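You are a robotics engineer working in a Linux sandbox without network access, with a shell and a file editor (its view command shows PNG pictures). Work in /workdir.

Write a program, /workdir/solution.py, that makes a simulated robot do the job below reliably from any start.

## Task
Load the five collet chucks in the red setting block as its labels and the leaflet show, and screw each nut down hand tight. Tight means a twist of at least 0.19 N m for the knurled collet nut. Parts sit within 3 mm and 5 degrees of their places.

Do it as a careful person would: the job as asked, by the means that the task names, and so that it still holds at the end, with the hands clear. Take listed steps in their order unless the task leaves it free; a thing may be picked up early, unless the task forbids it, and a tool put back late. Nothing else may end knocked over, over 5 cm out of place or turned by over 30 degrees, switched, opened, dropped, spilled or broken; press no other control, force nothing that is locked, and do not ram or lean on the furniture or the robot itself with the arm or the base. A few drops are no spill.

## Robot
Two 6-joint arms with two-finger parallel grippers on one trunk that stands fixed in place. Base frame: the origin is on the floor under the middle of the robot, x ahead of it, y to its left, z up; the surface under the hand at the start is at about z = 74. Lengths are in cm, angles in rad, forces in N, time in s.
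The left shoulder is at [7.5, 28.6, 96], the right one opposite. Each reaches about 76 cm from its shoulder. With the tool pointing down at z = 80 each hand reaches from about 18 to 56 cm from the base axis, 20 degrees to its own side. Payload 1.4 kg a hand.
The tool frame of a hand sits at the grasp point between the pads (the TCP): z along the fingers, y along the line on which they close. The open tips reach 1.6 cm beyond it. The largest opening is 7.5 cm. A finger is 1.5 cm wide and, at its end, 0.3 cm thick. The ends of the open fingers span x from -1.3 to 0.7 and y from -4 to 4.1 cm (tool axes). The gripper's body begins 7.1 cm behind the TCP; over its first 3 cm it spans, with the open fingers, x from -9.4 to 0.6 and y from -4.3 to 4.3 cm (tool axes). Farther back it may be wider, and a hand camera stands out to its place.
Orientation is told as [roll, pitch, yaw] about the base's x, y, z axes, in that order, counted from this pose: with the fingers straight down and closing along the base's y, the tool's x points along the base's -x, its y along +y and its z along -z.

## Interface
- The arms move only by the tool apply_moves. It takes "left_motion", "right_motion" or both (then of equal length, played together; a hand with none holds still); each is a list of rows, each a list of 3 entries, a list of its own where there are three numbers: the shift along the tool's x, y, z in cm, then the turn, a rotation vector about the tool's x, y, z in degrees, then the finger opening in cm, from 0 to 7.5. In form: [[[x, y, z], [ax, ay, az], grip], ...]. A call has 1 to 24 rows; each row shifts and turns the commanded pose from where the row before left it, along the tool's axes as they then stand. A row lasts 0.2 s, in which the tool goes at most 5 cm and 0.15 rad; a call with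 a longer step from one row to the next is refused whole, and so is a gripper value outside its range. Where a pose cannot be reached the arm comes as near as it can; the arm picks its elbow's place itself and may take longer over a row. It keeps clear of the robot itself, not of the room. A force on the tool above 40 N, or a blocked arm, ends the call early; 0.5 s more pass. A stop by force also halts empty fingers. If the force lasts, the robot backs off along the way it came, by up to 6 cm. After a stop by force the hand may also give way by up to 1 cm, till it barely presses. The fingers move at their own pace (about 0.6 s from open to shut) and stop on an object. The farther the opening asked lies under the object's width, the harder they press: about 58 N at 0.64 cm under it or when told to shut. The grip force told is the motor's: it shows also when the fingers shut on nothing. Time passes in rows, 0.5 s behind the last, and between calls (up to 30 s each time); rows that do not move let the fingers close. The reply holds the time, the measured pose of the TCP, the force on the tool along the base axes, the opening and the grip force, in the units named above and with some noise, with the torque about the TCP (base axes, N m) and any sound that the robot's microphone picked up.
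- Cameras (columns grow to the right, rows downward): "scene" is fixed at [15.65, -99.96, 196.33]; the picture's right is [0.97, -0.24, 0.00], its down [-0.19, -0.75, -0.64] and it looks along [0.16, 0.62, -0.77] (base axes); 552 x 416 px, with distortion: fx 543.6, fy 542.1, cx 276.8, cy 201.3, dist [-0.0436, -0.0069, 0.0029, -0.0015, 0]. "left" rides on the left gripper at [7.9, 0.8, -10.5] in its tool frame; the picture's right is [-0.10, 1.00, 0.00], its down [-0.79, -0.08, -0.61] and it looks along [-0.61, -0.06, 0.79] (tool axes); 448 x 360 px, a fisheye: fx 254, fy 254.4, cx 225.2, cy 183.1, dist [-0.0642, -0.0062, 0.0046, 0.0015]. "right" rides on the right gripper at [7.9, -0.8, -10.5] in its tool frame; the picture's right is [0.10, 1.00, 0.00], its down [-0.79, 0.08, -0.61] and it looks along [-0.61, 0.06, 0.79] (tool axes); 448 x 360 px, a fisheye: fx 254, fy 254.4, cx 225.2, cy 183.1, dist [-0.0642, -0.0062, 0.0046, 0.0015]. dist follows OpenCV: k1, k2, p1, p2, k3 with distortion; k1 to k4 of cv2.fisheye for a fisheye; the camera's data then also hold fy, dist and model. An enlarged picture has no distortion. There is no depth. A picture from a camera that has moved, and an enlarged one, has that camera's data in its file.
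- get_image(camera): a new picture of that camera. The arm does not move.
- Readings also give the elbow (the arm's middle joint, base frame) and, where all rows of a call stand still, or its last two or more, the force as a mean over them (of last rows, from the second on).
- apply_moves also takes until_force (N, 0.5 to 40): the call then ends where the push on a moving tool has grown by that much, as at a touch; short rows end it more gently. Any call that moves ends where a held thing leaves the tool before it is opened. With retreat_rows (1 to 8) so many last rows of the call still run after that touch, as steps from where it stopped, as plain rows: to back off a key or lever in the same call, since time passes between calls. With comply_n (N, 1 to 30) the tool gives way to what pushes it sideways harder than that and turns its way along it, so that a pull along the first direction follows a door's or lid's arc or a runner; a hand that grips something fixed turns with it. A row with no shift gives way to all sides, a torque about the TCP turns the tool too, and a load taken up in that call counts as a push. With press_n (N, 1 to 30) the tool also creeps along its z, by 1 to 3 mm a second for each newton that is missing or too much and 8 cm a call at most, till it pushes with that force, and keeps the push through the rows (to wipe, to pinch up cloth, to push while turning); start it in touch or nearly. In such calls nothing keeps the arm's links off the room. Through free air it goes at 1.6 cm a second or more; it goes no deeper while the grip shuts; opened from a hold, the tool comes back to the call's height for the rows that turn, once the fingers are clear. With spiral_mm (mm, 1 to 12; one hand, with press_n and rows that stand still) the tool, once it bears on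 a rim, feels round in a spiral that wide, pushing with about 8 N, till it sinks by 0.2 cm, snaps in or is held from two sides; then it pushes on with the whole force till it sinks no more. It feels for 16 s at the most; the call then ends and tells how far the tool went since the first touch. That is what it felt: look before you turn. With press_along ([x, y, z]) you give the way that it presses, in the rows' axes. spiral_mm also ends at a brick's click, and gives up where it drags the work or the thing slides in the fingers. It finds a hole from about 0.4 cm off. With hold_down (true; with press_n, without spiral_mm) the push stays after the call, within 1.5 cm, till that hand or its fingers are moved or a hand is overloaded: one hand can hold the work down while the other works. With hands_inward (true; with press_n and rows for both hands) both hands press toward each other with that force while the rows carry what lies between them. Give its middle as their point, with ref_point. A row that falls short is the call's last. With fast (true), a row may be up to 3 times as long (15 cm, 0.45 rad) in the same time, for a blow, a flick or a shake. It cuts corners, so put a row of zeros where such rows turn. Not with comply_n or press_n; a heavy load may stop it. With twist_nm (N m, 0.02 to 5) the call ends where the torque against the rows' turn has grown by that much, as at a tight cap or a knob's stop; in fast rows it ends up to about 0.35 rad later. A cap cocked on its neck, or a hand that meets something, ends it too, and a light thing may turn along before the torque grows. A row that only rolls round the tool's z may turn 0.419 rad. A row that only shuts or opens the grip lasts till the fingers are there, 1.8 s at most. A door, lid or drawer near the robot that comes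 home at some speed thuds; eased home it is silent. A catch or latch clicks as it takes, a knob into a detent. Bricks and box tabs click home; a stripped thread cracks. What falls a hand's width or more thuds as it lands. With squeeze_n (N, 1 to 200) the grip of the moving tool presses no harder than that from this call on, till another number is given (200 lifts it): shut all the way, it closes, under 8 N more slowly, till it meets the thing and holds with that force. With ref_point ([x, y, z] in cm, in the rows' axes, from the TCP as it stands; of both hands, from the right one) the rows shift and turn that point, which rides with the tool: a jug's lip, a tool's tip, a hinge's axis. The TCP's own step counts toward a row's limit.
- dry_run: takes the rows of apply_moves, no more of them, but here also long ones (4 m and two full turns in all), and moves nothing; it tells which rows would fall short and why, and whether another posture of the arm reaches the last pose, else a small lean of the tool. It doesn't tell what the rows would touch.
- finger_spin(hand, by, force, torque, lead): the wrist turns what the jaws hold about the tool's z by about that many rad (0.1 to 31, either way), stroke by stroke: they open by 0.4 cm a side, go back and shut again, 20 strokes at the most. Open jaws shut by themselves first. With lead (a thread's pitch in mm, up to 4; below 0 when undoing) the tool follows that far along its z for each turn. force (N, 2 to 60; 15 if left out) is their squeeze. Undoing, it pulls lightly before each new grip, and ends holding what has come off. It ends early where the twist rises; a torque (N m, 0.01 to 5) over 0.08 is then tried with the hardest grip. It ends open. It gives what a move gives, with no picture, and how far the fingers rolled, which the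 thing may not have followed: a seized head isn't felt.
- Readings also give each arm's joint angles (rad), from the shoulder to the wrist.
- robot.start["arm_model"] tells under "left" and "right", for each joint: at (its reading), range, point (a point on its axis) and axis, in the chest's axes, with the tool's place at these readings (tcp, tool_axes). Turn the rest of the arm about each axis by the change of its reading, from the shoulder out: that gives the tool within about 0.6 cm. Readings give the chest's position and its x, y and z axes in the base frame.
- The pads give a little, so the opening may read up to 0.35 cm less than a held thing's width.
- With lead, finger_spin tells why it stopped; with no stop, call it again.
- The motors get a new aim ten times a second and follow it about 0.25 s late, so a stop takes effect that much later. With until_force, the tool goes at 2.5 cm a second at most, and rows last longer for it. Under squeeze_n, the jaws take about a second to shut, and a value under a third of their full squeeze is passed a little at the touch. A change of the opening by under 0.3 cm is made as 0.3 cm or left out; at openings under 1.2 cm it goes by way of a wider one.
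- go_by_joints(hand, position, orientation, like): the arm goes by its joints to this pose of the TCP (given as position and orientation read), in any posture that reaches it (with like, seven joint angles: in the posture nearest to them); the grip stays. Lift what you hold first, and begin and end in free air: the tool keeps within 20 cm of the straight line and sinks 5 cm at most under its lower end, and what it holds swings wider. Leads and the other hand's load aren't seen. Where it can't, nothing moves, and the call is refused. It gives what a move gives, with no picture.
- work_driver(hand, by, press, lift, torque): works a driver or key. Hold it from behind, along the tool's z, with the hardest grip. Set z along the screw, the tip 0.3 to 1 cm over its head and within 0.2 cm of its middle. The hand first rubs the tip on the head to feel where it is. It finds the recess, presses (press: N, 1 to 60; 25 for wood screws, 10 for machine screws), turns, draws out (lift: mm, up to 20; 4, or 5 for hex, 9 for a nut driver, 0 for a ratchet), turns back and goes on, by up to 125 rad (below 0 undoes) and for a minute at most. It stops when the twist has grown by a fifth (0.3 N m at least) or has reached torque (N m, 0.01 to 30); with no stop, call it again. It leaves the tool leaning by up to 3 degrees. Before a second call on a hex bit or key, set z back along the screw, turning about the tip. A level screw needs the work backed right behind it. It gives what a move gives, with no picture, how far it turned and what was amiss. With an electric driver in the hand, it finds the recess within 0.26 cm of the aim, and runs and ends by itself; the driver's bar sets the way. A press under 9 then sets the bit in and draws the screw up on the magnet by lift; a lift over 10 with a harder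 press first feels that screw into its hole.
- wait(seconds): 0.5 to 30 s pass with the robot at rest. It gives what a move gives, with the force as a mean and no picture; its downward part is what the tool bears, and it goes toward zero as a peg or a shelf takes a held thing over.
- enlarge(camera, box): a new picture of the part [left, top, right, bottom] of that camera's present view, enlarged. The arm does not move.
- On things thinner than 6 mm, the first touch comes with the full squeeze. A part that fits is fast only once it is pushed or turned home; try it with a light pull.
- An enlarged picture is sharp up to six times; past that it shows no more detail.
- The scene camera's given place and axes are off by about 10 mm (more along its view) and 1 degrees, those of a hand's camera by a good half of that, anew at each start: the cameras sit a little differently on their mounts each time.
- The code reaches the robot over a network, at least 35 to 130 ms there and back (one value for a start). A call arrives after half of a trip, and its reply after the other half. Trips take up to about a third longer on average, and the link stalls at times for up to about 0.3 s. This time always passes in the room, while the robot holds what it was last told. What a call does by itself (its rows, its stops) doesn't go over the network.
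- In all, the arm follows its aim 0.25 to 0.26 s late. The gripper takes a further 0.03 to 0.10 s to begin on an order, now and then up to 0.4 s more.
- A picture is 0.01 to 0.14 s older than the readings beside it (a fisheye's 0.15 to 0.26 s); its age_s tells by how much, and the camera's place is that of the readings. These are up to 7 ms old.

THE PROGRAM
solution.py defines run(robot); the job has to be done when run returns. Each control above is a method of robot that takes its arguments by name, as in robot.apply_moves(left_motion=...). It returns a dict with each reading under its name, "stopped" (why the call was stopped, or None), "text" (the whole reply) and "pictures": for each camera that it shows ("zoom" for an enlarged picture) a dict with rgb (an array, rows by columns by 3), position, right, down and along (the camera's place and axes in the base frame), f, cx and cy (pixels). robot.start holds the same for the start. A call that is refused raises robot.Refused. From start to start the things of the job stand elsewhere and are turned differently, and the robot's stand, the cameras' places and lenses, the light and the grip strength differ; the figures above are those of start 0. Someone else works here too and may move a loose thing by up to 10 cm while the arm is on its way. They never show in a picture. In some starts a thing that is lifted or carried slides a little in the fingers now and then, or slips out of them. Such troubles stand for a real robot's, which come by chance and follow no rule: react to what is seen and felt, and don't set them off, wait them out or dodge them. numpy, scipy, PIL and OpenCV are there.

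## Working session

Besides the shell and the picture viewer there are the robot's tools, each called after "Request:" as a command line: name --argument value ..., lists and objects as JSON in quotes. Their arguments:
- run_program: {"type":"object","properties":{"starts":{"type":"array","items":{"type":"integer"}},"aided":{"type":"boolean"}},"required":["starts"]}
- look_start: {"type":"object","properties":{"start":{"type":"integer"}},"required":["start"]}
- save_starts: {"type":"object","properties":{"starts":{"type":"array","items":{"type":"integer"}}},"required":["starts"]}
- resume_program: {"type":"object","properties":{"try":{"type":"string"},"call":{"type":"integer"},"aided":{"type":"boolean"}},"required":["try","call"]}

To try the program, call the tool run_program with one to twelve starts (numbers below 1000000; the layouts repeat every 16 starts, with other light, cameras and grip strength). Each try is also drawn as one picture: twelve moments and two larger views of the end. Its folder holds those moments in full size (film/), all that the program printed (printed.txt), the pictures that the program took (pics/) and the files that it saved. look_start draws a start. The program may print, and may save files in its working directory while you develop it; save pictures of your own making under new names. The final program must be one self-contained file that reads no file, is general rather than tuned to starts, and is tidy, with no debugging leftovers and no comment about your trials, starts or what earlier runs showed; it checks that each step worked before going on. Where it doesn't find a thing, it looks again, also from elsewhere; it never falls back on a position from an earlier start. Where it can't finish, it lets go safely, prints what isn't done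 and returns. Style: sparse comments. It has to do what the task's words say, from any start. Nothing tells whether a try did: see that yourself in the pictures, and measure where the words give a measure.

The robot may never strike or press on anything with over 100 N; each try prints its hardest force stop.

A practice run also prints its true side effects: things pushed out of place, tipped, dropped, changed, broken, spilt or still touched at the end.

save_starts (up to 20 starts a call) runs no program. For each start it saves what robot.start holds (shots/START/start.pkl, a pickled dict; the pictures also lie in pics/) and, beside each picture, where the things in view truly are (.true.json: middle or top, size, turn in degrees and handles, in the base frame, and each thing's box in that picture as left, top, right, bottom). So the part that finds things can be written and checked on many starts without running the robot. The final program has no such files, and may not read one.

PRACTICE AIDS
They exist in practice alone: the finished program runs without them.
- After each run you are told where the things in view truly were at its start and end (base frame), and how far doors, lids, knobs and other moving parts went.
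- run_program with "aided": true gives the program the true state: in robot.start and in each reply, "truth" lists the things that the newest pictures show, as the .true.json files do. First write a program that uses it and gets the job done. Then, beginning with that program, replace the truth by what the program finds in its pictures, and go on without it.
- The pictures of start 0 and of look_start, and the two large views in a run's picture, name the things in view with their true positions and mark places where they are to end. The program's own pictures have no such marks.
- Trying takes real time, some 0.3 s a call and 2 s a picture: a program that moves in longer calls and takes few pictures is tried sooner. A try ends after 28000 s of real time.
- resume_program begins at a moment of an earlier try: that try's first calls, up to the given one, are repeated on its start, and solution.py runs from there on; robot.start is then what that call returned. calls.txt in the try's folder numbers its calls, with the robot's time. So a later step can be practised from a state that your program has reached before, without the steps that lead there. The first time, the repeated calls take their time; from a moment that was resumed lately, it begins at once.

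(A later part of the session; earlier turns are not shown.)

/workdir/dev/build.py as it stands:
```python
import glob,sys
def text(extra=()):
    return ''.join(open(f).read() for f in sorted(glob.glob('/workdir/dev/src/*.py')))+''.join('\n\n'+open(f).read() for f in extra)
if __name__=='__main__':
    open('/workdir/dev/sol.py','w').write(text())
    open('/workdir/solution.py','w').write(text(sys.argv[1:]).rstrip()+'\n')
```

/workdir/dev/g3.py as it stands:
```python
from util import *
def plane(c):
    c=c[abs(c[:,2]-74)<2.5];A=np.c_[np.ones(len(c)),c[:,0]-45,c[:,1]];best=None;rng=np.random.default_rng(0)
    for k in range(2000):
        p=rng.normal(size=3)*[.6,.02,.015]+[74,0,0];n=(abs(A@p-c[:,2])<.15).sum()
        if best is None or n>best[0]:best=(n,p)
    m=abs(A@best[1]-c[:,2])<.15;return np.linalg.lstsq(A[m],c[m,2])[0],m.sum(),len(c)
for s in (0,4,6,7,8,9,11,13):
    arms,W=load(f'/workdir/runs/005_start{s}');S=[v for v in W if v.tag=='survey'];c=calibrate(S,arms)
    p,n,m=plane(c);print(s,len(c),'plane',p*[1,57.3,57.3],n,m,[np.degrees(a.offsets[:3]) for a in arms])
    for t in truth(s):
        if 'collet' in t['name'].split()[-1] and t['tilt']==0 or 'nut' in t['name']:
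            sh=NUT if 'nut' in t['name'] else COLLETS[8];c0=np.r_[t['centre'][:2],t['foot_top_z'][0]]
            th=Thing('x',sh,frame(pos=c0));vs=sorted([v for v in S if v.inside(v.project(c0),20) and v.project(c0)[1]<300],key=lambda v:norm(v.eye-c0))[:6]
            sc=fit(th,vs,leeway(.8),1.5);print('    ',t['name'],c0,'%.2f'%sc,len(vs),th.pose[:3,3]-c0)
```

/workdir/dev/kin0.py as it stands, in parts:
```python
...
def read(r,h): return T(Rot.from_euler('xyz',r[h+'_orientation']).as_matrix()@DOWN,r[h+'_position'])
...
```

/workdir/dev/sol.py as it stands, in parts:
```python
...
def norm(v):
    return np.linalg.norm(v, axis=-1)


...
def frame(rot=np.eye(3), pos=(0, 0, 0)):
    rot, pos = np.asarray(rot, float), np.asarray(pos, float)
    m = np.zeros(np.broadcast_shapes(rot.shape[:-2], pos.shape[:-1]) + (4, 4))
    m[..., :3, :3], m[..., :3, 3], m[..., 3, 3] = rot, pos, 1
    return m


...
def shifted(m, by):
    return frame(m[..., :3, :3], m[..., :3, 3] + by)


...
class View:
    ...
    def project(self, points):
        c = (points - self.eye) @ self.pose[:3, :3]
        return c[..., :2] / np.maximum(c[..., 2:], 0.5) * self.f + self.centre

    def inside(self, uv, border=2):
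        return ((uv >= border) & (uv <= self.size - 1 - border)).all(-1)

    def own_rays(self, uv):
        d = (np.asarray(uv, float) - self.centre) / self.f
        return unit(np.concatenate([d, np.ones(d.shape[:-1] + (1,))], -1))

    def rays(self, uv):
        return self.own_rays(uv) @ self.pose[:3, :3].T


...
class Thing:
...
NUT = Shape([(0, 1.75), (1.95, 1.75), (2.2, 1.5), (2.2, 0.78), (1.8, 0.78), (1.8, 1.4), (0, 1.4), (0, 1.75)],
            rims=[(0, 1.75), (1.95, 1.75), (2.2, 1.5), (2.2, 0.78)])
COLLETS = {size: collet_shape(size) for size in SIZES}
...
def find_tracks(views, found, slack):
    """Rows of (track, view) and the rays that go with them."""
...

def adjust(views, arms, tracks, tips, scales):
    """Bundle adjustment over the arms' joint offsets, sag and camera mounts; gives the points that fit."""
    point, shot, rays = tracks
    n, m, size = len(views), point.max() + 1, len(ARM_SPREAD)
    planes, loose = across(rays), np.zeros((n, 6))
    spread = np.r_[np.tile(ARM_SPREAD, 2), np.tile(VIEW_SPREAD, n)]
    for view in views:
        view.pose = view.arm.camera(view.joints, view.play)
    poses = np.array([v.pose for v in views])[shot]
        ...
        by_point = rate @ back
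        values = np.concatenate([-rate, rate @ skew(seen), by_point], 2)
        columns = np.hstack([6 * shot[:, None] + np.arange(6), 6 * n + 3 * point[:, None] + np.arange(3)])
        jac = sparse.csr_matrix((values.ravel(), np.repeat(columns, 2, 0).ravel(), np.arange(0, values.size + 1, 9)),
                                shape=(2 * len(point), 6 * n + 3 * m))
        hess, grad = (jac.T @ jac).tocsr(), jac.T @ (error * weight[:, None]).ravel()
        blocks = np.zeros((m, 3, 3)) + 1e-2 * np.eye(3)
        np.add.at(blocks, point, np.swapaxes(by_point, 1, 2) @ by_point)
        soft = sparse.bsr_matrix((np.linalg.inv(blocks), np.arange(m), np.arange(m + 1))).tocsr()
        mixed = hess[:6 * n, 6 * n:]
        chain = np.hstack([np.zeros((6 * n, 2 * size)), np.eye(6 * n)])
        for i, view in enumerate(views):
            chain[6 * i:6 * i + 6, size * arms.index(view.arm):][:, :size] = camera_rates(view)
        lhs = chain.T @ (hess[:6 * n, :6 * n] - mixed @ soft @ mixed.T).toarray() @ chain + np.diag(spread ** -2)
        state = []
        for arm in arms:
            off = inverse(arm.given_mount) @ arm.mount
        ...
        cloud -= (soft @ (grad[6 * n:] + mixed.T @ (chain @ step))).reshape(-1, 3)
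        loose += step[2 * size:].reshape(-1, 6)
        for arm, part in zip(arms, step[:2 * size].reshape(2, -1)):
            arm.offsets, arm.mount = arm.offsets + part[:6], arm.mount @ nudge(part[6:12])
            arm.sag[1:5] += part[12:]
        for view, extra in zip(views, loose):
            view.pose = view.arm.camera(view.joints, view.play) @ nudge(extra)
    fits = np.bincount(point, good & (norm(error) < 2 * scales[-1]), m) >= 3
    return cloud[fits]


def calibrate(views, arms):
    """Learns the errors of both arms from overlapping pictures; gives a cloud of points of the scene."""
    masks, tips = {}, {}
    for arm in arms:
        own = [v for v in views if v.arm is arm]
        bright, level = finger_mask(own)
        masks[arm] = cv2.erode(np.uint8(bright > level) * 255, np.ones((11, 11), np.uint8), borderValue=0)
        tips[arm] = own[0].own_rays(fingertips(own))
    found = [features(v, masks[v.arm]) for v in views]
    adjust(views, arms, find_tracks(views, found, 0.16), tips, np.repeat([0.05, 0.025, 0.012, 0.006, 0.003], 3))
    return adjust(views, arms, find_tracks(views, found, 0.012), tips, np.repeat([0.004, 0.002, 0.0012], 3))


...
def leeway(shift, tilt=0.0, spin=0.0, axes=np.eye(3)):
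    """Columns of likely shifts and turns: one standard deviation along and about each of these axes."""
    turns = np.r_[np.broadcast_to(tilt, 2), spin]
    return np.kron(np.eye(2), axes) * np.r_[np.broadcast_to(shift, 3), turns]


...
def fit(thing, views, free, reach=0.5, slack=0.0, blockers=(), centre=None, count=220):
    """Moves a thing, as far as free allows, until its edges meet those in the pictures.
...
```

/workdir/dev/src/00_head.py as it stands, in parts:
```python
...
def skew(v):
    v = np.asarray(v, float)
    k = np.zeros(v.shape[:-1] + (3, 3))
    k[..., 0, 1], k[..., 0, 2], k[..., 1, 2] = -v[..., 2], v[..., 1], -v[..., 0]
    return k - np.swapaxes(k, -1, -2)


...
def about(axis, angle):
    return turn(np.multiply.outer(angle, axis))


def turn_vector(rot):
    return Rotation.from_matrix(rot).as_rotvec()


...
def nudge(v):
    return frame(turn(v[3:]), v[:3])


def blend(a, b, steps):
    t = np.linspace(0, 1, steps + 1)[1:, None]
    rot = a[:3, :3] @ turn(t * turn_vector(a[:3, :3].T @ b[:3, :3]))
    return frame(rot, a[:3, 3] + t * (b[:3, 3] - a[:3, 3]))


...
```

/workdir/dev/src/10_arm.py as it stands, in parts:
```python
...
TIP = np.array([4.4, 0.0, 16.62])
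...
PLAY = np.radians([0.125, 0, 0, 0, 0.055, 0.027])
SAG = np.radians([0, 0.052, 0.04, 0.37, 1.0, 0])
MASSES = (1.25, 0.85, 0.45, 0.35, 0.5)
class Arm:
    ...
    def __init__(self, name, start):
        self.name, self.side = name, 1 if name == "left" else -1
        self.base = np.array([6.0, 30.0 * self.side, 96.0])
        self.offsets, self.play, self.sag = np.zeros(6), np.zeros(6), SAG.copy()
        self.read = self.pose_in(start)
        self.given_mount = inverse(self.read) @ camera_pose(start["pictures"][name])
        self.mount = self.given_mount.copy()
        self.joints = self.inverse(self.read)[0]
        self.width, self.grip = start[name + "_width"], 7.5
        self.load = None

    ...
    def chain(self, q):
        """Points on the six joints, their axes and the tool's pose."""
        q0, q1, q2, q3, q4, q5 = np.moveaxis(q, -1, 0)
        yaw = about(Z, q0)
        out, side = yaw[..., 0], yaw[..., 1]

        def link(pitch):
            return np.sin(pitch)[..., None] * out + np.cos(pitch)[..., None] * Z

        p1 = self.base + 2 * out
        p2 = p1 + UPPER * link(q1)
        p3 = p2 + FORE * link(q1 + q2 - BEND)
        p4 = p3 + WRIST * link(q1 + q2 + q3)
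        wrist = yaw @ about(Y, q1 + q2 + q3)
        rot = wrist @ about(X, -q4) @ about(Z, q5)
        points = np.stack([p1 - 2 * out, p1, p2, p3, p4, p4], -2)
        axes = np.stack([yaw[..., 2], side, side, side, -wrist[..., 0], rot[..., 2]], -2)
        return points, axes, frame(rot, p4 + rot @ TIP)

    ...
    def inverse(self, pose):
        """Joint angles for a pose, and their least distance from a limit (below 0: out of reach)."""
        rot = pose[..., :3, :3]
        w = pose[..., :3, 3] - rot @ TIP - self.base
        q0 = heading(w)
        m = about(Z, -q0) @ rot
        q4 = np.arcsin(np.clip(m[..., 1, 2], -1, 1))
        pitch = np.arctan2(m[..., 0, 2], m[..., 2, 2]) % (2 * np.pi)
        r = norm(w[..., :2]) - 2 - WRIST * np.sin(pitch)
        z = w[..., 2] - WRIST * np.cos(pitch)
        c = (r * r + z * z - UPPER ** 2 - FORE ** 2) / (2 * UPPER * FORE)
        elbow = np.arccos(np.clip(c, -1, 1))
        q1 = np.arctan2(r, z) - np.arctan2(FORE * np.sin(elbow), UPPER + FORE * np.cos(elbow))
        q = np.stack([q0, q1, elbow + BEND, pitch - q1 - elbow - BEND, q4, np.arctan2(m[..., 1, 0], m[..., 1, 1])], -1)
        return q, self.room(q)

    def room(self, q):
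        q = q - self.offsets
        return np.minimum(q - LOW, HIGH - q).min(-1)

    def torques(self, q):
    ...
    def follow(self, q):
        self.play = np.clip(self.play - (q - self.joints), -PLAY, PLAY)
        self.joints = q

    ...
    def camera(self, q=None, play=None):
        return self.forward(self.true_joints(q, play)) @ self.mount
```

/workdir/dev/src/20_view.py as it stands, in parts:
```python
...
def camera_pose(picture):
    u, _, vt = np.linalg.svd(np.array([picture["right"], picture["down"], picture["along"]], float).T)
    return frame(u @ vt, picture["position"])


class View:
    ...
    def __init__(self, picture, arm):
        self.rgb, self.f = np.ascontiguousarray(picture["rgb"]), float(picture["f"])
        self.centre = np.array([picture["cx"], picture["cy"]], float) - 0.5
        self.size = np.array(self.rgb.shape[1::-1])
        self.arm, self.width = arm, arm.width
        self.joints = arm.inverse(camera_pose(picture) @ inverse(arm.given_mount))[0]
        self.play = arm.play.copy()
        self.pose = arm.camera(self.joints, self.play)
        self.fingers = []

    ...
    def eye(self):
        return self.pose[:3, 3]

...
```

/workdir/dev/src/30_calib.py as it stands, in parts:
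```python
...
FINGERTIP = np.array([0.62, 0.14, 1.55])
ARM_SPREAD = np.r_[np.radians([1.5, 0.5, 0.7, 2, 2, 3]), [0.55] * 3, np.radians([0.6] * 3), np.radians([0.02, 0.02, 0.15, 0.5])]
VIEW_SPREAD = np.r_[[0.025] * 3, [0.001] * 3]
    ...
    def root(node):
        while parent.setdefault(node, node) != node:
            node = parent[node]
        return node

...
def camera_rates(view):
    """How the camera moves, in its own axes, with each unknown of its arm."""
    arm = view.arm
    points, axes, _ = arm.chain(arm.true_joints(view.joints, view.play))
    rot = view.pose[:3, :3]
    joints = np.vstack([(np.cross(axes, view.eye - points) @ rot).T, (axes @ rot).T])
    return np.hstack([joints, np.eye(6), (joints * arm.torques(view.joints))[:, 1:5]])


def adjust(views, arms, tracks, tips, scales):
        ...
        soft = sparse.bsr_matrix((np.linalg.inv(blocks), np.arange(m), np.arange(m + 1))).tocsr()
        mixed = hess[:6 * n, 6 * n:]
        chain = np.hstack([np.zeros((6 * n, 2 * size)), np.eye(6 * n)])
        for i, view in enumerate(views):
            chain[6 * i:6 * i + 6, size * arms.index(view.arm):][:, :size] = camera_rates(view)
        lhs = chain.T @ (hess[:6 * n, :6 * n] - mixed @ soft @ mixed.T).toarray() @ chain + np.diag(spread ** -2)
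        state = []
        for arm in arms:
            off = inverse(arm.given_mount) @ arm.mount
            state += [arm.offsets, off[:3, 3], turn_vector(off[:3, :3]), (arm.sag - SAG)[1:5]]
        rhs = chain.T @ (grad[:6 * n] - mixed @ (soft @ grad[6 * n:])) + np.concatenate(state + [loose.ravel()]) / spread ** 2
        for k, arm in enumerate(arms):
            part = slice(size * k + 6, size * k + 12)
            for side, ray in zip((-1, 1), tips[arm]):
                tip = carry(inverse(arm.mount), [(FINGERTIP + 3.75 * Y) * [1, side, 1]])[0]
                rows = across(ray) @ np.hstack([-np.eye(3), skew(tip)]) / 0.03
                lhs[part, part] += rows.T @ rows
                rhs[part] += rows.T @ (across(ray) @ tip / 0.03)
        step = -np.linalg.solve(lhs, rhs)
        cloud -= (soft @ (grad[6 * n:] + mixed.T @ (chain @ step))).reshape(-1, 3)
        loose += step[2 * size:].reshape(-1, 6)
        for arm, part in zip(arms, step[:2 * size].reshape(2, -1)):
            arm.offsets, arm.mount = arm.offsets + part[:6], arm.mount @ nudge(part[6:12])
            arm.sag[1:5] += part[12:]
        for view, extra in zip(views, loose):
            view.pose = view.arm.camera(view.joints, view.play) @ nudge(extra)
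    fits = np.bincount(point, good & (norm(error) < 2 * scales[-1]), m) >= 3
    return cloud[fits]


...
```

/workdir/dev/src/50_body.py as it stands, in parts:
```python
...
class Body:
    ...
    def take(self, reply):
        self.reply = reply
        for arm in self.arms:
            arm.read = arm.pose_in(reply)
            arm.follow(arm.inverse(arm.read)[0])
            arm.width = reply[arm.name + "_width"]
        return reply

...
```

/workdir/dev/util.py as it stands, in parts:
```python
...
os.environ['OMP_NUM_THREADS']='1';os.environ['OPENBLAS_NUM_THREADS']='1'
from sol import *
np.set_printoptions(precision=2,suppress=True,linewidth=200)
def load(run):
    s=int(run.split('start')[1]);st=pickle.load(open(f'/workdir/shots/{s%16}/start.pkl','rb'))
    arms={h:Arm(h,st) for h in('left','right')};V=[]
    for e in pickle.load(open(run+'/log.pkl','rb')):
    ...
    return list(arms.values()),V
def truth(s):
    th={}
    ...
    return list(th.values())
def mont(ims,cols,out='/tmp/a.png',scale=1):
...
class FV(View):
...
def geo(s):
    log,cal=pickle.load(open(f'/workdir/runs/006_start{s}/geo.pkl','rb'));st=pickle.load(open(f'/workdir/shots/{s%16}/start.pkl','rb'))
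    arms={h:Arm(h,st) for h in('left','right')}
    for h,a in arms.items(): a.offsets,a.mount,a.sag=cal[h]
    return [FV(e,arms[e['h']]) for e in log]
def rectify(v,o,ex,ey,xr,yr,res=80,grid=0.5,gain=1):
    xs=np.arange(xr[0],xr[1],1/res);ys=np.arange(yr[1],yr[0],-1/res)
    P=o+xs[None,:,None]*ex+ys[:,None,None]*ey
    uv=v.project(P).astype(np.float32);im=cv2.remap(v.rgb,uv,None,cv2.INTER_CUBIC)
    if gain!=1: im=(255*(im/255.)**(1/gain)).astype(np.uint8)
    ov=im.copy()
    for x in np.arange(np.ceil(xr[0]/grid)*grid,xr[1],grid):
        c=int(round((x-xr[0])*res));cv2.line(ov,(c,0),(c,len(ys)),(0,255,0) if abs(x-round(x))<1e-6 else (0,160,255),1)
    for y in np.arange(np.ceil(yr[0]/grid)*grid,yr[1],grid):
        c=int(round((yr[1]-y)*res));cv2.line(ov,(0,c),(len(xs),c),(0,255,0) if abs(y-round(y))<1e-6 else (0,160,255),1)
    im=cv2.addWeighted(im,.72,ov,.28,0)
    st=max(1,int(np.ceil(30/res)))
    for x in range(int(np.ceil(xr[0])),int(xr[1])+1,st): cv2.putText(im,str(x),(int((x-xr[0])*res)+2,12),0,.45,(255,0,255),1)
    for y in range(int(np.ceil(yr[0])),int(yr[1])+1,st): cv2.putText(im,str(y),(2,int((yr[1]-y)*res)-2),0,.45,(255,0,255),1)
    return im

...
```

```bash
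cd /workdir/dev; python3 - <<'E'
p='src/10_arm.py';s=open(p).read()
s=s.replace("""        self.base = np.array([6.0, 30.0 * self.side, 96.0])
""","""        self.given_base = np.array([6.0, 30.0 * self.side, 96.0])
        self.base = self.given_base.copy()
""")
s=s.replace("self.joints = self.inverse(self.read)[0]","self.joints = self.joints_read(self.read)")
s=s.replace("""    def room(self, q):""","""    def joints_read(self, pose):
        return self.inverse(shifted(pose, self.base - self.given_base))[0]

    def room(self, q):""")
open(p,'w').write(s)
p='src/20_view.py';s=open(p).read()
s=s.replace("arm.inverse(camera_pose(picture) @ inverse(arm.given_mount))[0]","arm.joints_read(camera_pose(picture) @ inverse(arm.given_mount))")
open(p,'w').write(s)
p='src/50_body.py';s=open(p).read()
s=s.replace("arm.follow(arm.inverse(arm.read)[0])","arm.follow(arm.joints_read(arm.read))")
open(p,'w').write(s)
p='src/30_calib.py';s=open(p).read()
s=s.replace("ARM_SPREAD = np.r_[np.radians([1.5, 0.5, 0.7, 2, 2, 3]), [0.55] * 3, np.radians([0.6] * 3), np.radians([0.02, 0.02, 0.15, 0.5])]",
"ARM_SPREAD = np.r_[np.radians([0.5, 0.5, 0.7, 2, 2, 3]), [0.55] * 3, np.radians([0.6] * 3), np.radians([0.02, 0.02, 0.15, 0.5]), [1.0] * 3]")
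s=s.replace("(joints * arm.torques(view.joints))[:, 1:5]])","(joints * arm.torques(view.joints))[:, 1:5], np.vstack([rot.T, 0 * rot])])")
s=s.replace("(arm.sag - SAG)[1:5]]","(arm.sag - SAG)[1:5], arm.base - arm.given_base]")
s=s.replace("arm.sag[1:5] += part[12:]","arm.sag[1:5] += part[12:16]\n            arm.base = arm.base + part[16:]")
open(p,'w').write(s)
E
python3 build.py x_geo.py; sed -i "s/print(s,len(c),'plane',p\*\[1,57.3,57.3\],n,m,.*/print(s,len(c),'plane',p*[1,57.3,57.3],n,m);[print('  ',np.degrees(a.offsets),a.base-a.given_base,np.degrees(a.sag[1:5])) for a in arms]/" g3.py; python3 g3.py
```

```text
0 302 plane [74.28 -0.27 -0.17] 16 78
   [-0.74  0.01  0.05 -2.66  2.17 -2.55] [-0.86 -0.02  0.34] [0.07 0.05 0.71 1.77]
   [ 0.5   0.27  0.42  0.57 -1.03  0.28] [ 0.78 -0.1  -0.01] [0.04 0.05 0.43 0.29]
     red collet [ 63.2 -41.4  74. ] 0.76 6 [-0.06 -0.06 -1.09]
     green collet [ 56.8 -38.1  74. ] 0.69 6 [-0.05 -0.13 -0.98]
     blue collet [ 29.9 -43.1  74. ] 0.65 5 [-0.14 -0.09 -0.54]
     white collet [39.8 -7.7 74. ] 0.59 6 [-0.12  0.1  -0.4 ]
     knurled collet nut [ 61.3 -29.7  74. ] 0.75 6 [-0.02 -0.05 -1.02]
4 347 plane [73.66 -0.73  0.1 ] 24 91
   [-0.36  0.25 -0.18 -2.89  2.84 -3.69] [-0.67 -0.11  0.37] [0.05 0.06 0.5  1.04]
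   [ 0.19  0.3  -0.6  -0.97  0.9  -1.72] [ 0.29 -0.14  0.22] [0.06 0.04 0.7  1.38]
     red collet [ 33.5 -15.   74. ] 0.80 5 [ 0.6   0.06 -0.37]
     yellow collet [41.7 -0.6 74. ] 0.80 6 [ 0.52  0.16 -0.37]
     green collet [47.2 -0.5 74. ] 0.71 6 [ 0.51  0.23 -0.47]
     blue collet [ 35.  -20.7  74. ] 0.75 3 [ 0.56  0.04 -0.31]
     white collet [ 58.4 -52.2  74. ] 0.61 6 [ 0.91  0.18 -0.75]
     knurled collet nut [ 42.4 -10.6  74. ] 0.84 4 [ 0.56  0.13 -0.46]
6 323 plane [74.82  1.02  0.67] 17 87
   [ 0.08  0.6   0.49 -2.14 -0.   -1.99] [-0.29  0.16  0.31] [0.05 0.06 0.6  0.94]
   [-0.18  0.43 -0.41 -0.25  1.23 -0.39] [ 0.17 -0.29  0.01] [0.06 0.03 0.72 1.23]
     red collet [51.  -6.4 74. ] 0.73 6 [-0.07  0.03 -0.75]
     yellow collet [ 41.6 -53.8  74. ] 0.75 6 [ 0.08 -0.1  -0.49]
     white collet [44.9 -4.4 74. ] 0.59 6 [-0.03 -0.02 -0.86]
     knurled collet nut [ 37.4 -32.5  74. ] 0.83 6 [ 0.02 -0.09 -0.57]
     knurled collet nut [36.4 -1.8 74. ] 0.83 6 [-0.03 -0.07 -0.57]
7 340 plane [73.54 -0.92 -0.01] 26 102
   [ 0.16  0.16  0.33 -1.08 -0.48 -0.88] [-0.36  0.21  0.25] [0.06 0.05 0.61 1.26]
   [-0.24 -0.12  0.15  0.41  0.91  2.29] [ 0.32 -0.2  -0.08] [0.04 0.04 0.65 1.05]
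     red collet [ 73.  -28.4  74. ] 0.80 5 [-0.28 -0.   -0.84]
     yellow collet [ 34.2 -31.6  74. ] 0.65 5 [-0.24 -0.01 -0.36]
     green collet [42.2 -9.4 74. ] 0.73 6 [-0.22  0.07 -0.4 ]
     blue collet [ 48.2 -55.3  74. ] 0.61 6 [-0.17  0.03 -0.7 ]
     white collet [ 46.9 -45.6  74.8] 0.68 6 [-0.24  0.06 -0.45]
     knurled collet nut [ 43.5 -19.   74. ] 0.84 5 [-0.27  0.04 -0.56]
8 368 plane [74.33 -1.67 -0.36] 23 102
   [-0.05  0.22  0.1  -3.96  0.24  0.92] [-1.24 -0.01  0.51] [0.07 0.06 0.7  1.34]
   [-0.23  0.48 -0.87  2.73 -0.09 -1.49] [ 1.09  0.08 -0.23] [0.07 0.04 0.69 1.34]
     yellow collet [42.8  2.3 74. ] 0.77 6 [-0.05 -0.12 -0.4 ]
     green collet [45.9 -3.9 74. ] 0.76 6 [ 0.01 -0.12 -0.43]
     blue collet [ 45.2 -39.6  74. ] 0.63 6 [-0.09 -0.15 -0.62]
     white collet [47.1  1.1 74. ] 0.65 6 [-0.04 -0.13 -0.43]
     knurled collet nut [43.4 24.  74. ] 0.80 5 [-0.04  0.   -0.5 ]
9 323 plane [73.38  1.08 -1.56] 18 88
   [ 0.33  0.5   0.3   0.54 -1.   -0.08] [ 0.31 -0.03  0.25] [0.07 0.05 0.71 1.09]
   [-0.26  0.79  0.02 -0.7   0.87 -3.43] [-0.27 -0.03  0.34] [0.06 0.04 0.53 0.63]
     yellow collet [ 36.4 -27.7  74. ] 0.69 5 [-0.58 -0.14 -0.43]
     green collet [36.3 -5.5 74. ] 0.71 6 [-0.53 -0.17 -0.41]
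     blue collet [ 56.8 -51.9  74. ] 0.67 6 [-0.64 -0.15 -0.96]
     white collet [33.3 -9.6 74. ] 0.59 6 [-0.57 -0.09 -0.26]
     knurled collet nut [ 65.7 -23.4  74. ] 0.75 6 [-0.63 -0.18 -1.16]
11 362 plane [73.52 -0.63  0.2 ] 29 73
   [-0.32  0.14  0.12  2.62  1.11  0.31] [0.03 0.31 0.03] [0.06 0.05 0.59 1.2 ]
   [0.32 0.26 0.01 2.66 0.2  2.83] [ 0.18 -0.27  0.02] [0.05 0.05 0.58 1.11]
     red collet [ 16.3 -53.4  74. ] 0.68 2 [-1.22  0.19  0.12]
     yellow collet [ 45.5 -39.4  74. ] 0.70 6 [-1.23  0.23 -0.4 ]
     green collet [ 24.3 -20.9  74. ] 0.74 3 [-1.41  0.3  -0.17]
     knurled collet nut [33.  -9.1 74. ] 0.85 6 [-1.38  0.41 -0.34]
13 293 plane [75.37  0.41  1.26] 13 54
   [ 0.24  0.59  0.03  3.91 -1.06 -1.37] [ 1.    0.03 -0.15] [0.06 0.05 0.57 1.28]
   [ 0.01  0.41 -0.   -0.85  0.07 -3.86] [-0.98 -0.11  0.31] [0.04 0.04 0.63 1.26]
     red collet [ 61.7 -26.8  74. ] 0.74 6 [-1.06 -0.31 -0.78]
     green collet [39.5  5.1 74. ] 0.64 6 [-1.11 -0.32 -0.32]
     blue collet [ 39.2 -45.9  74. ] 0.61 6 [-1.   -0.32 -0.5 ]
     white collet [ 56.3 -26.   74. ] 0.57 6 [-1.05 -0.22 -0.67]
     knurled collet nut [42.1 -6.2 74. ] 0.79 6 [-1.06 -0.27 -0.46]
     knurled collet nut [27.1  6.1 74. ] 0.81 5 [-1.11 -0.33 -0.2 ]
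```

```bash
cd /workdir/dev; python3 - <<'E'
p='src/30_calib.py';s=open(p).read()
s=s.replace("def adjust(views, arms, tracks, tips, scales):","def adjust(views, arms, tracks, tips, scales, heights=()):")
s=s.replace("""        soft = sparse.bsr""","""        for i, z in heights:
            firm = 1 / (0.04 ** 2 + (cloud[i, 2] - z) ** 2 / 4)
            blocks[i, 2, 2] += firm
            grad[6 * n + 3 * i + 2] += firm * (cloud[i, 2] - z)
        soft = sparse.bsr""")
s=s.replace("    return cloud[fits]\n","    adjust.dbg=(cloud,error,good,loose)\n    return cloud[fits]\n")
s=s.replace("    return adjust(views, arms, find_tracks(views, found, 0.012), tips, np.repeat([0.004, 0.002, 0.0012], 3))","    calibrate.dbg=tracks,tips=find_tracks(views, found, 0.012),tips\n    return adjust(views, arms, tracks, tips, np.repeat([0.004, 0.002, 0.0012], 3))")
open(p,'w').write(s)
E
python3 build.py x_geo.py; cat > g3.py <<'E'
from util import *
import sol,sys,copy
def things(s,S,show):
    out=[]
    for t in truth(s):
        if 'collet' in t['name'].split()[-1] and t['tilt']==0 or 'nut' in t['name']:
            sh=NUT if 'nut' in t['name'] else COLLETS[8];c0=np.r_[t['centre'][:2],t['foot_top_z'][0]]
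            th=Thing('x',sh,frame(pos=c0));vs=sorted([v for v in S if v.inside(v.project(c0),20) and v.project(c0)[1]<300],key=lambda v:norm(v.eye-c0))[:8]
            sc=fit(th,vs,leeway(.8),1.5);out.append((th,c0,vs))
            if show:print('    ',t['name'],c0,'%.2f'%sc,len(vs),th.pose[:3,3]-c0)
    return out
def cost():
    cloud,e,good,loose=adjust.dbg;return 'inl %d  rms %.3f loose %s'%((norm(e)<.0024).sum(),1e3*np.sqrt((norm(e)[norm(e)<.0024]**2).mean()),np.sqrt((loose**2).mean(0))*[10,10,10,1e3,1e3,1e3])
for s in (0,8,9,13):
    arms,W=load(f'/workdir/runs/005_start{s}');S=[v for v in W if v.tag=='survey'];c=calibrate(S,arms);print(s,cost())
    (pt,sh,rays),tips=calibrate.dbg;pt=list(pt);sh=list(sh);rays=list(rays);H=[]
    for th,c0,vs in things(s,S,0):
        i=max(pt)+1;H.append((i,c0[2]+th.shape.hull[2]))
        for v in vs:
            w=copy.copy(v)
            if fit(th,[w],leeway(0),.25,slack=.2)>.5: pt.append(i);sh.append(S.index(v));rays.append(w.own_rays(w.project(th.middle)))
    adjust(S,arms,(np.array(pt),np.array(sh),np.array(rays)),tips,np.repeat([.004,.002,.0012],4),H);print(s,cost())
    [print('  ',np.degrees(a.offsets),a.base-a.given_base,np.degrees(a.sag[1:5])) for a in arms]
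    things(s,S,1)
E
python3 g3.py
```

```text
0 inl 3339  rms 0.858 loose [0.16 0.1  0.19 1.02 1.22 1.12]
0 inl 3370  rms 0.830 loose [0.16 0.11 0.19 1.05 1.23 1.13]
   [-0.73 -0.01  0.03 -2.65  2.17 -2.56] [-0.85  0.02  1.3 ] [0.07 0.05 0.7  1.73]
   [ 0.51  0.23  0.44  0.57 -1.03  0.28] [ 0.81 -0.07  0.96] [0.04 0.05 0.43 0.25]
     red collet [ 63.2 -41.4  74. ] 0.79 8 [-0.01 -0.02 -0.11]
     green collet [ 56.8 -38.1  74. ] 0.71 8 [-0.   -0.08  0.  ]
     blue collet [ 29.9 -43.1  74. ] 0.66 5 [-0.11 -0.05  0.46]
     white collet [39.8 -7.7 74. ] 0.57 7 [-0.07  0.2   0.48]
     knurled collet nut [ 61.3 -29.7  74. ] 0.76 6 [ 0.01 -0.01 -0.02]
8 inl 3608  rms 0.880 loose [0.23 0.21 0.24 1.38 2.12 1.87]
8 inl 3630  rms 0.843 loose [0.23 0.21 0.24 1.4  2.15 1.91]
   [-0.06  0.23  0.08 -3.95  0.25  0.92] [-1.21 -0.02  0.98] [0.07 0.06 0.71 1.34]
   [-0.23  0.43 -0.85  2.75 -0.1  -1.48] [1.12 0.06 0.27] [0.08 0.04 0.69 1.36]
     yellow collet [42.8  2.3 74. ] 0.77 8 [-0.03 -0.15  0.06]
     green collet [45.9 -3.9 74. ] 0.76 8 [ 0.04 -0.15  0.03]
     blue collet [ 45.2 -39.6  74. ] 0.67 8 [-0.09 -0.17 -0.09]
     white collet [47.1  1.1 74. ] 0.67 8 [-0.01 -0.16  0.02]
     knurled collet nut [43.4 24.  74. ] 0.79 5 [ 0.   -0.01 -0.03]
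9 inl 3601  rms 0.851 loose [0.11 0.12 0.14 0.83 1.02 0.76]
9 inl 3628  rms 0.826 loose [0.11 0.12 0.14 0.84 1.04 0.78]
   [ 0.33  0.5   0.29  0.54 -1.   -0.09] [ 0.29 -0.02  0.67] [0.06 0.05 0.7  1.08]
   [-0.25  0.78  0.02 -0.7   0.87 -3.43] [-0.28 -0.02  0.76] [0.06 0.04 0.53 0.61]
     yellow collet [ 36.4 -27.7  74. ] 0.68 5 [-0.58 -0.14  0.  ]
     green collet [36.3 -5.5 74. ] 0.71 8 [-0.54 -0.17  0.04]
     blue collet [ 56.8 -51.9  74. ] 0.71 8 [-0.63 -0.15 -0.54]
     white collet [33.3 -9.6 74. ] 0.61 6 [-0.58 -0.08  0.15]
     knurled collet nut [ 65.7 -23.4  74. ] 0.75 6 [-0.65 -0.19 -0.71]
13 inl 3070  rms 0.826 loose [0.14 0.16 0.16 1.12 1.49 1.25]
13 inl 3107  rms 0.809 loose [0.14 0.17 0.16 1.15 1.5  1.28]
   [ 0.23  0.6  -0.    3.92 -1.05 -1.37] [0.98 0.07 0.26] [0.06 0.05 0.56 1.24]
   [ 0.03  0.35  0.04 -0.85  0.05 -3.85] [-0.99 -0.1   0.76] [0.05 0.04 0.64 1.23]
     red collet [ 61.7 -26.8  74. ] 0.74 6 [-1.08 -0.3  -0.32]
     green collet [39.5  5.1 74. ] 0.64 8 [-1.14 -0.29  0.1 ]
     blue collet [ 39.2 -45.9  74. ] 0.63 7 [-1.  -0.3 -0. ]
     white collet [ 56.3 -26.   74. ] 0.58 7 [-1.1  -0.22 -0.16]
     knurled collet nut [42.1 -6.2 74. ] 0.79 8 [-1.08 -0.26 -0.  ]
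     knurled collet nut [27.1  6.1 74. ] 0.80 5 [-1.14 -0.31  0.21]
```

```bash
cd /workdir/dev; python3 - <<'E'
p='src/10_arm.py';s=open(p).read()
s=s.replace("""        self.given_base = np.array([6.0, 30.0 * self.side, 96.0])
        self.base = self.given_base.copy()
""","""        self.given_root = frame(pos=(6.0, 30.0 * self.side, 96.0))
        self.root = self.given_root.copy()
""")
s=s.replace("""        yaw = about(Z, q0)
        out, side = yaw[..., 0], yaw[..., 1]
""","""        yaw = self.root[:3, :3] @ about(Z, q0)
        out, side, up = np.moveaxis(yaw, -1, 0)
""")
s=s.replace("np.cos(pitch)[..., None] * Z\n","np.cos(pitch)[..., None] * up\n")
s=s.replace("p1 = self.base + 2 * out","p1 = self.root[:3, 3] + 2 * out")
s=s.replace("np.stack([yaw[..., 2], side,","np.stack([up, side,")
s=s.replace("""        rot = pose[..., :3, :3]
        w = pose[..., :3, 3] - rot @ TIP - self.base
""","""        pose = inverse(self.root) @ pose
        rot = pose[..., :3, :3]
        w = pose[..., :3, 3] - rot @ TIP
""")
s=s.replace("self.inverse(shifted(pose, self.base - self.given_base))[0]","self.inverse(self.root @ inverse(self.given_root) @ pose)[0]")
open(p,'w').write(s)
p='src/30_calib.py';s=open(p).read()
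s=s.replace("[1.0] * 3]","[1.0] * 3, np.radians([1, 1, 0.01])]")
s=s.replace("""    return np.hstack([joints, np.eye(6), (joints * arm.torques(view.joints))[:, 1:5], np.vstack([rot.T, 0 * rot])])""",
"""    root = np.kron(np.eye(2), rot.T)
    root[:3, 3:] = -rot.T @ skew(view.eye - arm.root[:3, 3])
    return np.hstack([joints, np.eye(6), (joints * arm.torques(view.joints))[:, 1:5], root])""")
s=s.replace("""            off = inverse(arm.given_mount) @ arm.mount
            state += [arm.offsets, off[:3, 3], turn_vector(off[:3, :3]), (arm.sag - SAG)[1:5], arm.base - arm.given_base]""",
"""            state += [arm.offsets, gap(arm.given_mount, arm.mount), (arm.sag - SAG)[1:5], gap(arm.given_root, arm.root)]""")
s=s.replace("arm.base = arm.base + part[16:]","arm.root = arm.root @ nudge(part[16:])")
open(p,'w').write(s)
p='src/00_head.py';s=open(p).read()
s=s.replace("def blend(a, b","""def gap(a, b):
    off = inverse(a) @ b
    return np.r_[off[:3, 3], turn_vector(off[:3, :3])]


def blend(a, b""")
open(p,'w').write(s)
p='src/22_shape.py';s=open(p).read()
s=s.replace("gap","room")
open(p,'w').write(s)
E
python3 build.py x_geo.py; sed -i 's/a.base-a.given_base/gap(a.given_root,a.root)*[1,1,1,57.3,57.3,57.3]/; s/for s in (0,8,9,13)/for s in (0,4,6,7,8,9,11,13)/' g3.py; python3 g3.py | grep -v "white\|green\|yellow"
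```

```text
0 inl 3331  rms 0.841 loose [0.15 0.11 0.14 0.73 0.95 0.86]
0 inl 3350  rms 0.803 loose [0.15 0.1  0.14 0.73 0.95 0.85]
   [-0.75 -0.2   0.08 -2.66  2.19 -2.35] [-0.85  0.09  0.04 -0.61 -0.31 -0.  ] [0.06 0.05 0.62 1.28]
   [ 0.55  0.45  0.41  0.59 -1.04  0.33] [ 0.73 -0.05  0.14 -0.37 -1.18  0.  ] [0.06 0.05 0.56 0.88]
     red collet [ 63.2 -41.4  74. ] 0.80 8 [ 0.14 -0.1   0.01]
     blue collet [ 29.9 -43.1  74. ] 0.68 5 [ 0.09 -0.17  0.07]
     knurled collet nut [ 61.3 -29.7  74. ] 0.76 6 [ 0.19 -0.12 -0.04]
4 inl 3961  rms 0.873 loose [0.18 0.14 0.21 0.96 1.04 0.77]
4 inl 3966  rms 0.838 loose [0.18 0.14 0.21 0.96 1.07 0.79]
   [-0.31  0.53 -0.21 -2.94  2.81 -3.79] [-0.68 -0.06  0.26  0.02 -1.12 -0.  ] [0.06 0.06 0.6  1.48]
   [ 0.17  0.21 -0.6  -1.04  0.91 -1.76] [ 0.35 -0.03  0.36 -0.27 -0.25  0.  ] [0.04 0.04 0.56 0.75]
     red collet [ 33.5 -15.   74. ] 0.81 5 [ 0.89  0.16 -0.  ]
     blue collet [ 35.  -20.7  74. ] 0.75 3 [ 0.89  0.13 -0.01]
     knurled collet nut [ 42.4 -10.6  74. ] 0.84 4 [ 0.87  0.21 -0.02]
6 inl 3142  rms 0.861 loose [0.23 0.1  0.16 0.7  1.54 1.39]
6 inl 3166  rms 0.821 loose [0.23 0.1  0.17 0.69 1.55 1.42]
   [ 0.1   0.71  0.45 -2.14 -0.02 -2.03] [-0.35  0.15  0.67  0.31 -0.9   0.  ] [0.04 0.06 0.63 1.1 ]
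   [-0.2   0.31 -0.37 -0.28  1.25 -0.47] [ 0.17 -0.26  0.18  0.1  -0.55 -0.  ] [0.05 0.03 0.68 0.94]
     red collet [51.  -6.4 74. ] 0.72 8 [0.19 0.11 0.03]
     knurled collet nut [ 37.4 -32.5  74. ] 0.84 6 [ 0.27 -0.   -0.02]
     knurled collet nut [36.4 -1.8 74. ] 0.82 8 [0.23 0.02 0.06]
7 inl 3430  rms 0.851 loose [0.21 0.17 0.18 0.96 1.42 1.12]
7 inl 3451  rms 0.809 loose [0.21 0.17 0.19 0.96 1.45 1.12]
   [ 0.16  0.25  0.29 -1.05 -0.48 -0.91] [-0.41  0.2   0.22 -0.07 -0.82  0.  ] [0.06 0.05 0.64 1.47]
   [-0.25 -0.22  0.17  0.4   0.91  2.28] [ 0.29 -0.21 -0.   -0.07 -0.53 -0.  ] [0.04 0.04 0.61 0.88]
     red collet [ 73.  -28.4  74. ] 0.79 6 [-0.12 -0.03  0.02]
     blue collet [ 48.2 -55.3  74. ] 0.66 8 [-0.01  0.02 -0.09]
     knurled collet nut [ 43.5 -19.   74. ] 0.85 5 [-0.09  0.01 -0.05]
8 inl 3593  rms 0.874 loose [0.22 0.2  0.24 1.27 2.11 1.87]
8 inl 3627  rms 0.843 loose [0.23 0.2  0.24 1.26 2.13 1.91]
   [-0.05  0.26  0.08 -3.96  0.23  0.9 ] [-1.24 -0.04  0.76  0.06 -0.37 -0.  ] [0.07 0.06 0.71 1.39]
   [-0.24  0.36 -0.9   2.79 -0.08 -1.54] [ 1.12  0.08  0.18 -0.24 -0.08 -0.  ] [0.07 0.04 0.63 1.11]
     blue collet [ 45.2 -39.6  74. ] 0.67 8 [ 0.01 -0.22 -0.01]
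     knurled collet nut [43.4 24.  74. ] 0.79 5 [ 0.1  -0.02 -0.05]
9 inl 3612  rms 0.845 loose [0.11 0.13 0.13 0.78 0.98 0.76]
9 inl 3628  rms 0.815 loose [0.11 0.13 0.13 0.77 0.99 0.76]
   [ 0.34  0.4   0.34  0.49 -1.01 -0.06] [ 0.16 -0.03 -0.02 -0.04 -1.11  0.  ] [0.06 0.05 0.68 0.86]
   [-0.26  0.9   0.01 -0.74  0.88 -3.42] [-0.45 -0.01  0.15 -0.18 -1.38 -0.  ] [0.05 0.04 0.56 0.76]
     blue collet [ 56.8 -51.9  74. ] 0.72 8 [-0.33 -0.22  0.01]
     knurled collet nut [ 65.7 -23.4  74. ] 0.75 6 [-0.31 -0.24 -0.03]
11 inl 3723  rms 0.793 loose [0.2  0.16 0.19 0.77 1.2  1.26]
11 inl 3736  rms 0.751 loose [0.19 0.16 0.19 0.77 1.21 1.27]
   [-0.33  0.23  0.1   2.63  1.12  0.29] [-0.15  0.29 -0.09 -0.03 -1.05 -0.  ] [0.06 0.05 0.64 1.39]
   [0.3  0.2  0.05 2.65 0.19 2.83] [ 0.04 -0.28 -0.09  0.16 -0.8   0.  ] [0.05 0.05 0.59 1.11]
     red collet [ 16.3 -53.4  74. ] 0.69 2 [-1.1   0.24  0.08]
     knurled collet nut [33.  -9.1 74. ] 0.86 6 [-1.24  0.43 -0.01]
13 inl 3080  rms 0.816 loose [0.13 0.16 0.15 1.02 1.58 1.22]
13 inl 3110  rms 0.785 loose [0.14 0.17 0.15 1.03 1.58 1.21]
   [ 0.26  0.65  0.01  3.88 -1.07 -1.37] [ 0.94  0.05 -0.17  0.12 -0.88  0.  ] [0.06 0.05 0.57 1.27]
   [-0.    0.38  0.02 -0.9   0.08 -3.87] [-1.03 -0.08  0.31 -0.18 -0.72  0.  ] [0.03 0.03 0.6  1.05]
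     red collet [ 61.7 -26.8  74. ] 0.75 6 [-0.75 -0.33 -0.04]
     blue collet [ 39.2 -45.9  74. ] 0.64 7 [-0.75 -0.34  0.01]
     knurled collet nut [42.1 -6.2 74. ] 0.79 8 [-0.79 -0.26 -0.01]
     knurled collet nut [27.1  6.1 74. ] 0.82 5 [-0.85 -0.3   0.  ]
```

```bash
cd /workdir/dev; python3 - <<'E'
p='src/10_arm.py';s=open(p).read()
s=s.replace("SAG = np.radians([0, 0.052, 0.04, 0.37, 1.0, 0])","SAG = np.radians([0, 0.053, 0.045, 0.62, 1.15, 0])\nLEAN = nudge(np.array([0, 0, 0.2, 0, -0.013, 0]))")
s=s.replace("self.root = self.given_root.copy()","self.root = self.given_root @ LEAN")
open(p,'w').write(s)
p='src/30_calib.py';s=open(p).read()
s=s.replace("gap(arm.given_root, arm.root)]","gap(arm.given_root @ LEAN, arm.root)]")
s=s.replace("[1.0] * 3, np.radians([1, 1, 0.01])]","[1.0, 0.3, 0.3], np.radians([0.35, 0.5, 0.01])]").replace("np.radians([0.02, 0.02, 0.15, 0.5])","np.radians([0.02, 0.02, 0.08, 0.35])")
s=s.replace("np.radians([0.5, 0.5, 0.7, 2, 2, 3]), [0.55] * 3, np.radians([0.6] * 3), ","np.radians([0.5, 0.6, 0.6, 2.3, 1.6, 2.5]), [0.55] * 3, np.radians([0.6] * 3),\n                   ")
open(p,'w').write(s)
p='util.py';s=open(p).read()
s=s.replace("    for h,a in arms.items(): a.offsets,a.mount,a.sag=cal[h]\n    return [FV(e,arms[e['h']]) for e in log]\n",
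"""    f=f'/tmp/geo{s}.pkl'
    if os.path.exists(f): return pickle.load(open(f,'rb'))
    V=[FV(e,arms[e['h']]) for e in log];level(s,V[:24],list(arms.values()))
    for v in V[24:]: v.pose=v.arm.camera(v.joints,v.play)
    pickle.dump(V,open(f,'wb'));return V
def level(s,S,arms):
    import copy
    for v in S: v.pose=v.arm.camera(v.joints,v.play)
    calibrate(S,arms);(pt,sh,rays),tips=calibrate.dbg;pt=list(pt);sh=list(sh);rays=list(rays);H=[]
    for t in truth(s):
        if 'collet' in t['name'].split()[-1] and t['tilt']==0 or 'nut' in t['name']:
            c0=np.r_[t['centre'][:2],t['foot_top_z'][0]];th=Thing('x',NUT if 'nut' in t['name'] else COLLETS[8],frame(pos=c0))
            vs=sorted([v for v in S if v.inside(v.project(c0),20) and v.project(c0)[1]<300],key=lambda v:norm(v.eye-c0))[:8]
            fit(th,vs,leeway(.8),1.5);i=max(pt)+1;H.append((i,c0[2]+th.shape.hull[2]))
            for v in vs:
                w=copy.copy(v)
                if fit(th,[w],leeway(0),.25,slack=.2)>.5: pt.append(i);sh.append(S.index(v));rays.append(w.own_rays(w.project(th.middle)))
    adjust(S,arms,(np.array(pt),np.array(sh),np.array(rays)),tips,np.repeat([.004,.002,.0012],4),H)
def mosaic(S,o,ex,ey,xr,yr,res,k=5):
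    xs=np.arange(xr[0],xr[1],1/res);ys=np.arange(yr[1],yr[0],-1/res);P=o+xs[None,:,None]*ex+ys[:,None,None]*ey;ims=[];W=[];n=np.cross(ex,ey)
    for v in S:
        uv=v.project(P).astype(np.float32);d=v.eye-P
        W.append(v.inside(uv)*(uv[...,1]<(300 if v.f<260 else 500))*np.maximum(d@n,0)*v.f/norm(d)**2*(-d@v.pose[:3,2]>3));ims.append(cv2.remap(v.rgb,uv,None,cv2.INTER_CUBIC))
    W=np.array(W);ims=np.array(ims);o=np.argsort(-W,0)[:k];sel=np.take_along_axis(ims,o[...,None],0).astype(np.float32);sel[np.take_along_axis(W,o,0)<=0]=np.nan
    return np.nan_to_num(np.nanmedian(sel,0)).astype(np.uint8)
""")
s=s.replace("def rectify(v,o,ex,ey,xr,yr,res=80,grid=0.5,gain=1):","def rectify(v,o,ex,ey,xr,yr,res=80,grid=0.5,gain=1,k=5):")
s=s.replace("    uv=v.project(P).astype(np.float32);im=cv2.remap(v.rgb,uv,None,cv2.INTER_CUBIC)\n    if gain","    im=mosaic(v,o,ex,ey,xr,yr,res,k) if isinstance(v,list) else cv2.remap(v.rgb,v.project(P).astype(np.float32),None,cv2.INTER_CUBIC)\n    if gain")
s=s.replace("from sol import *","from sol import *\nimport warnings;warnings.filterwarnings('ignore')")
open(p,'w').write(s)
E
python3 build.py x_geo.py; cat > g2.py <<'E'
from util import *
V=geo(0);geo(1)
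ims=[rectify(V[:24],np.array([0,0,z]),-Y,X,(-65,65),(10,85),7,10) for z in (74.,81.2)]
mont(ims,1,scale=1.5)
E
python3 g2.py
```

```text
(no output)
```

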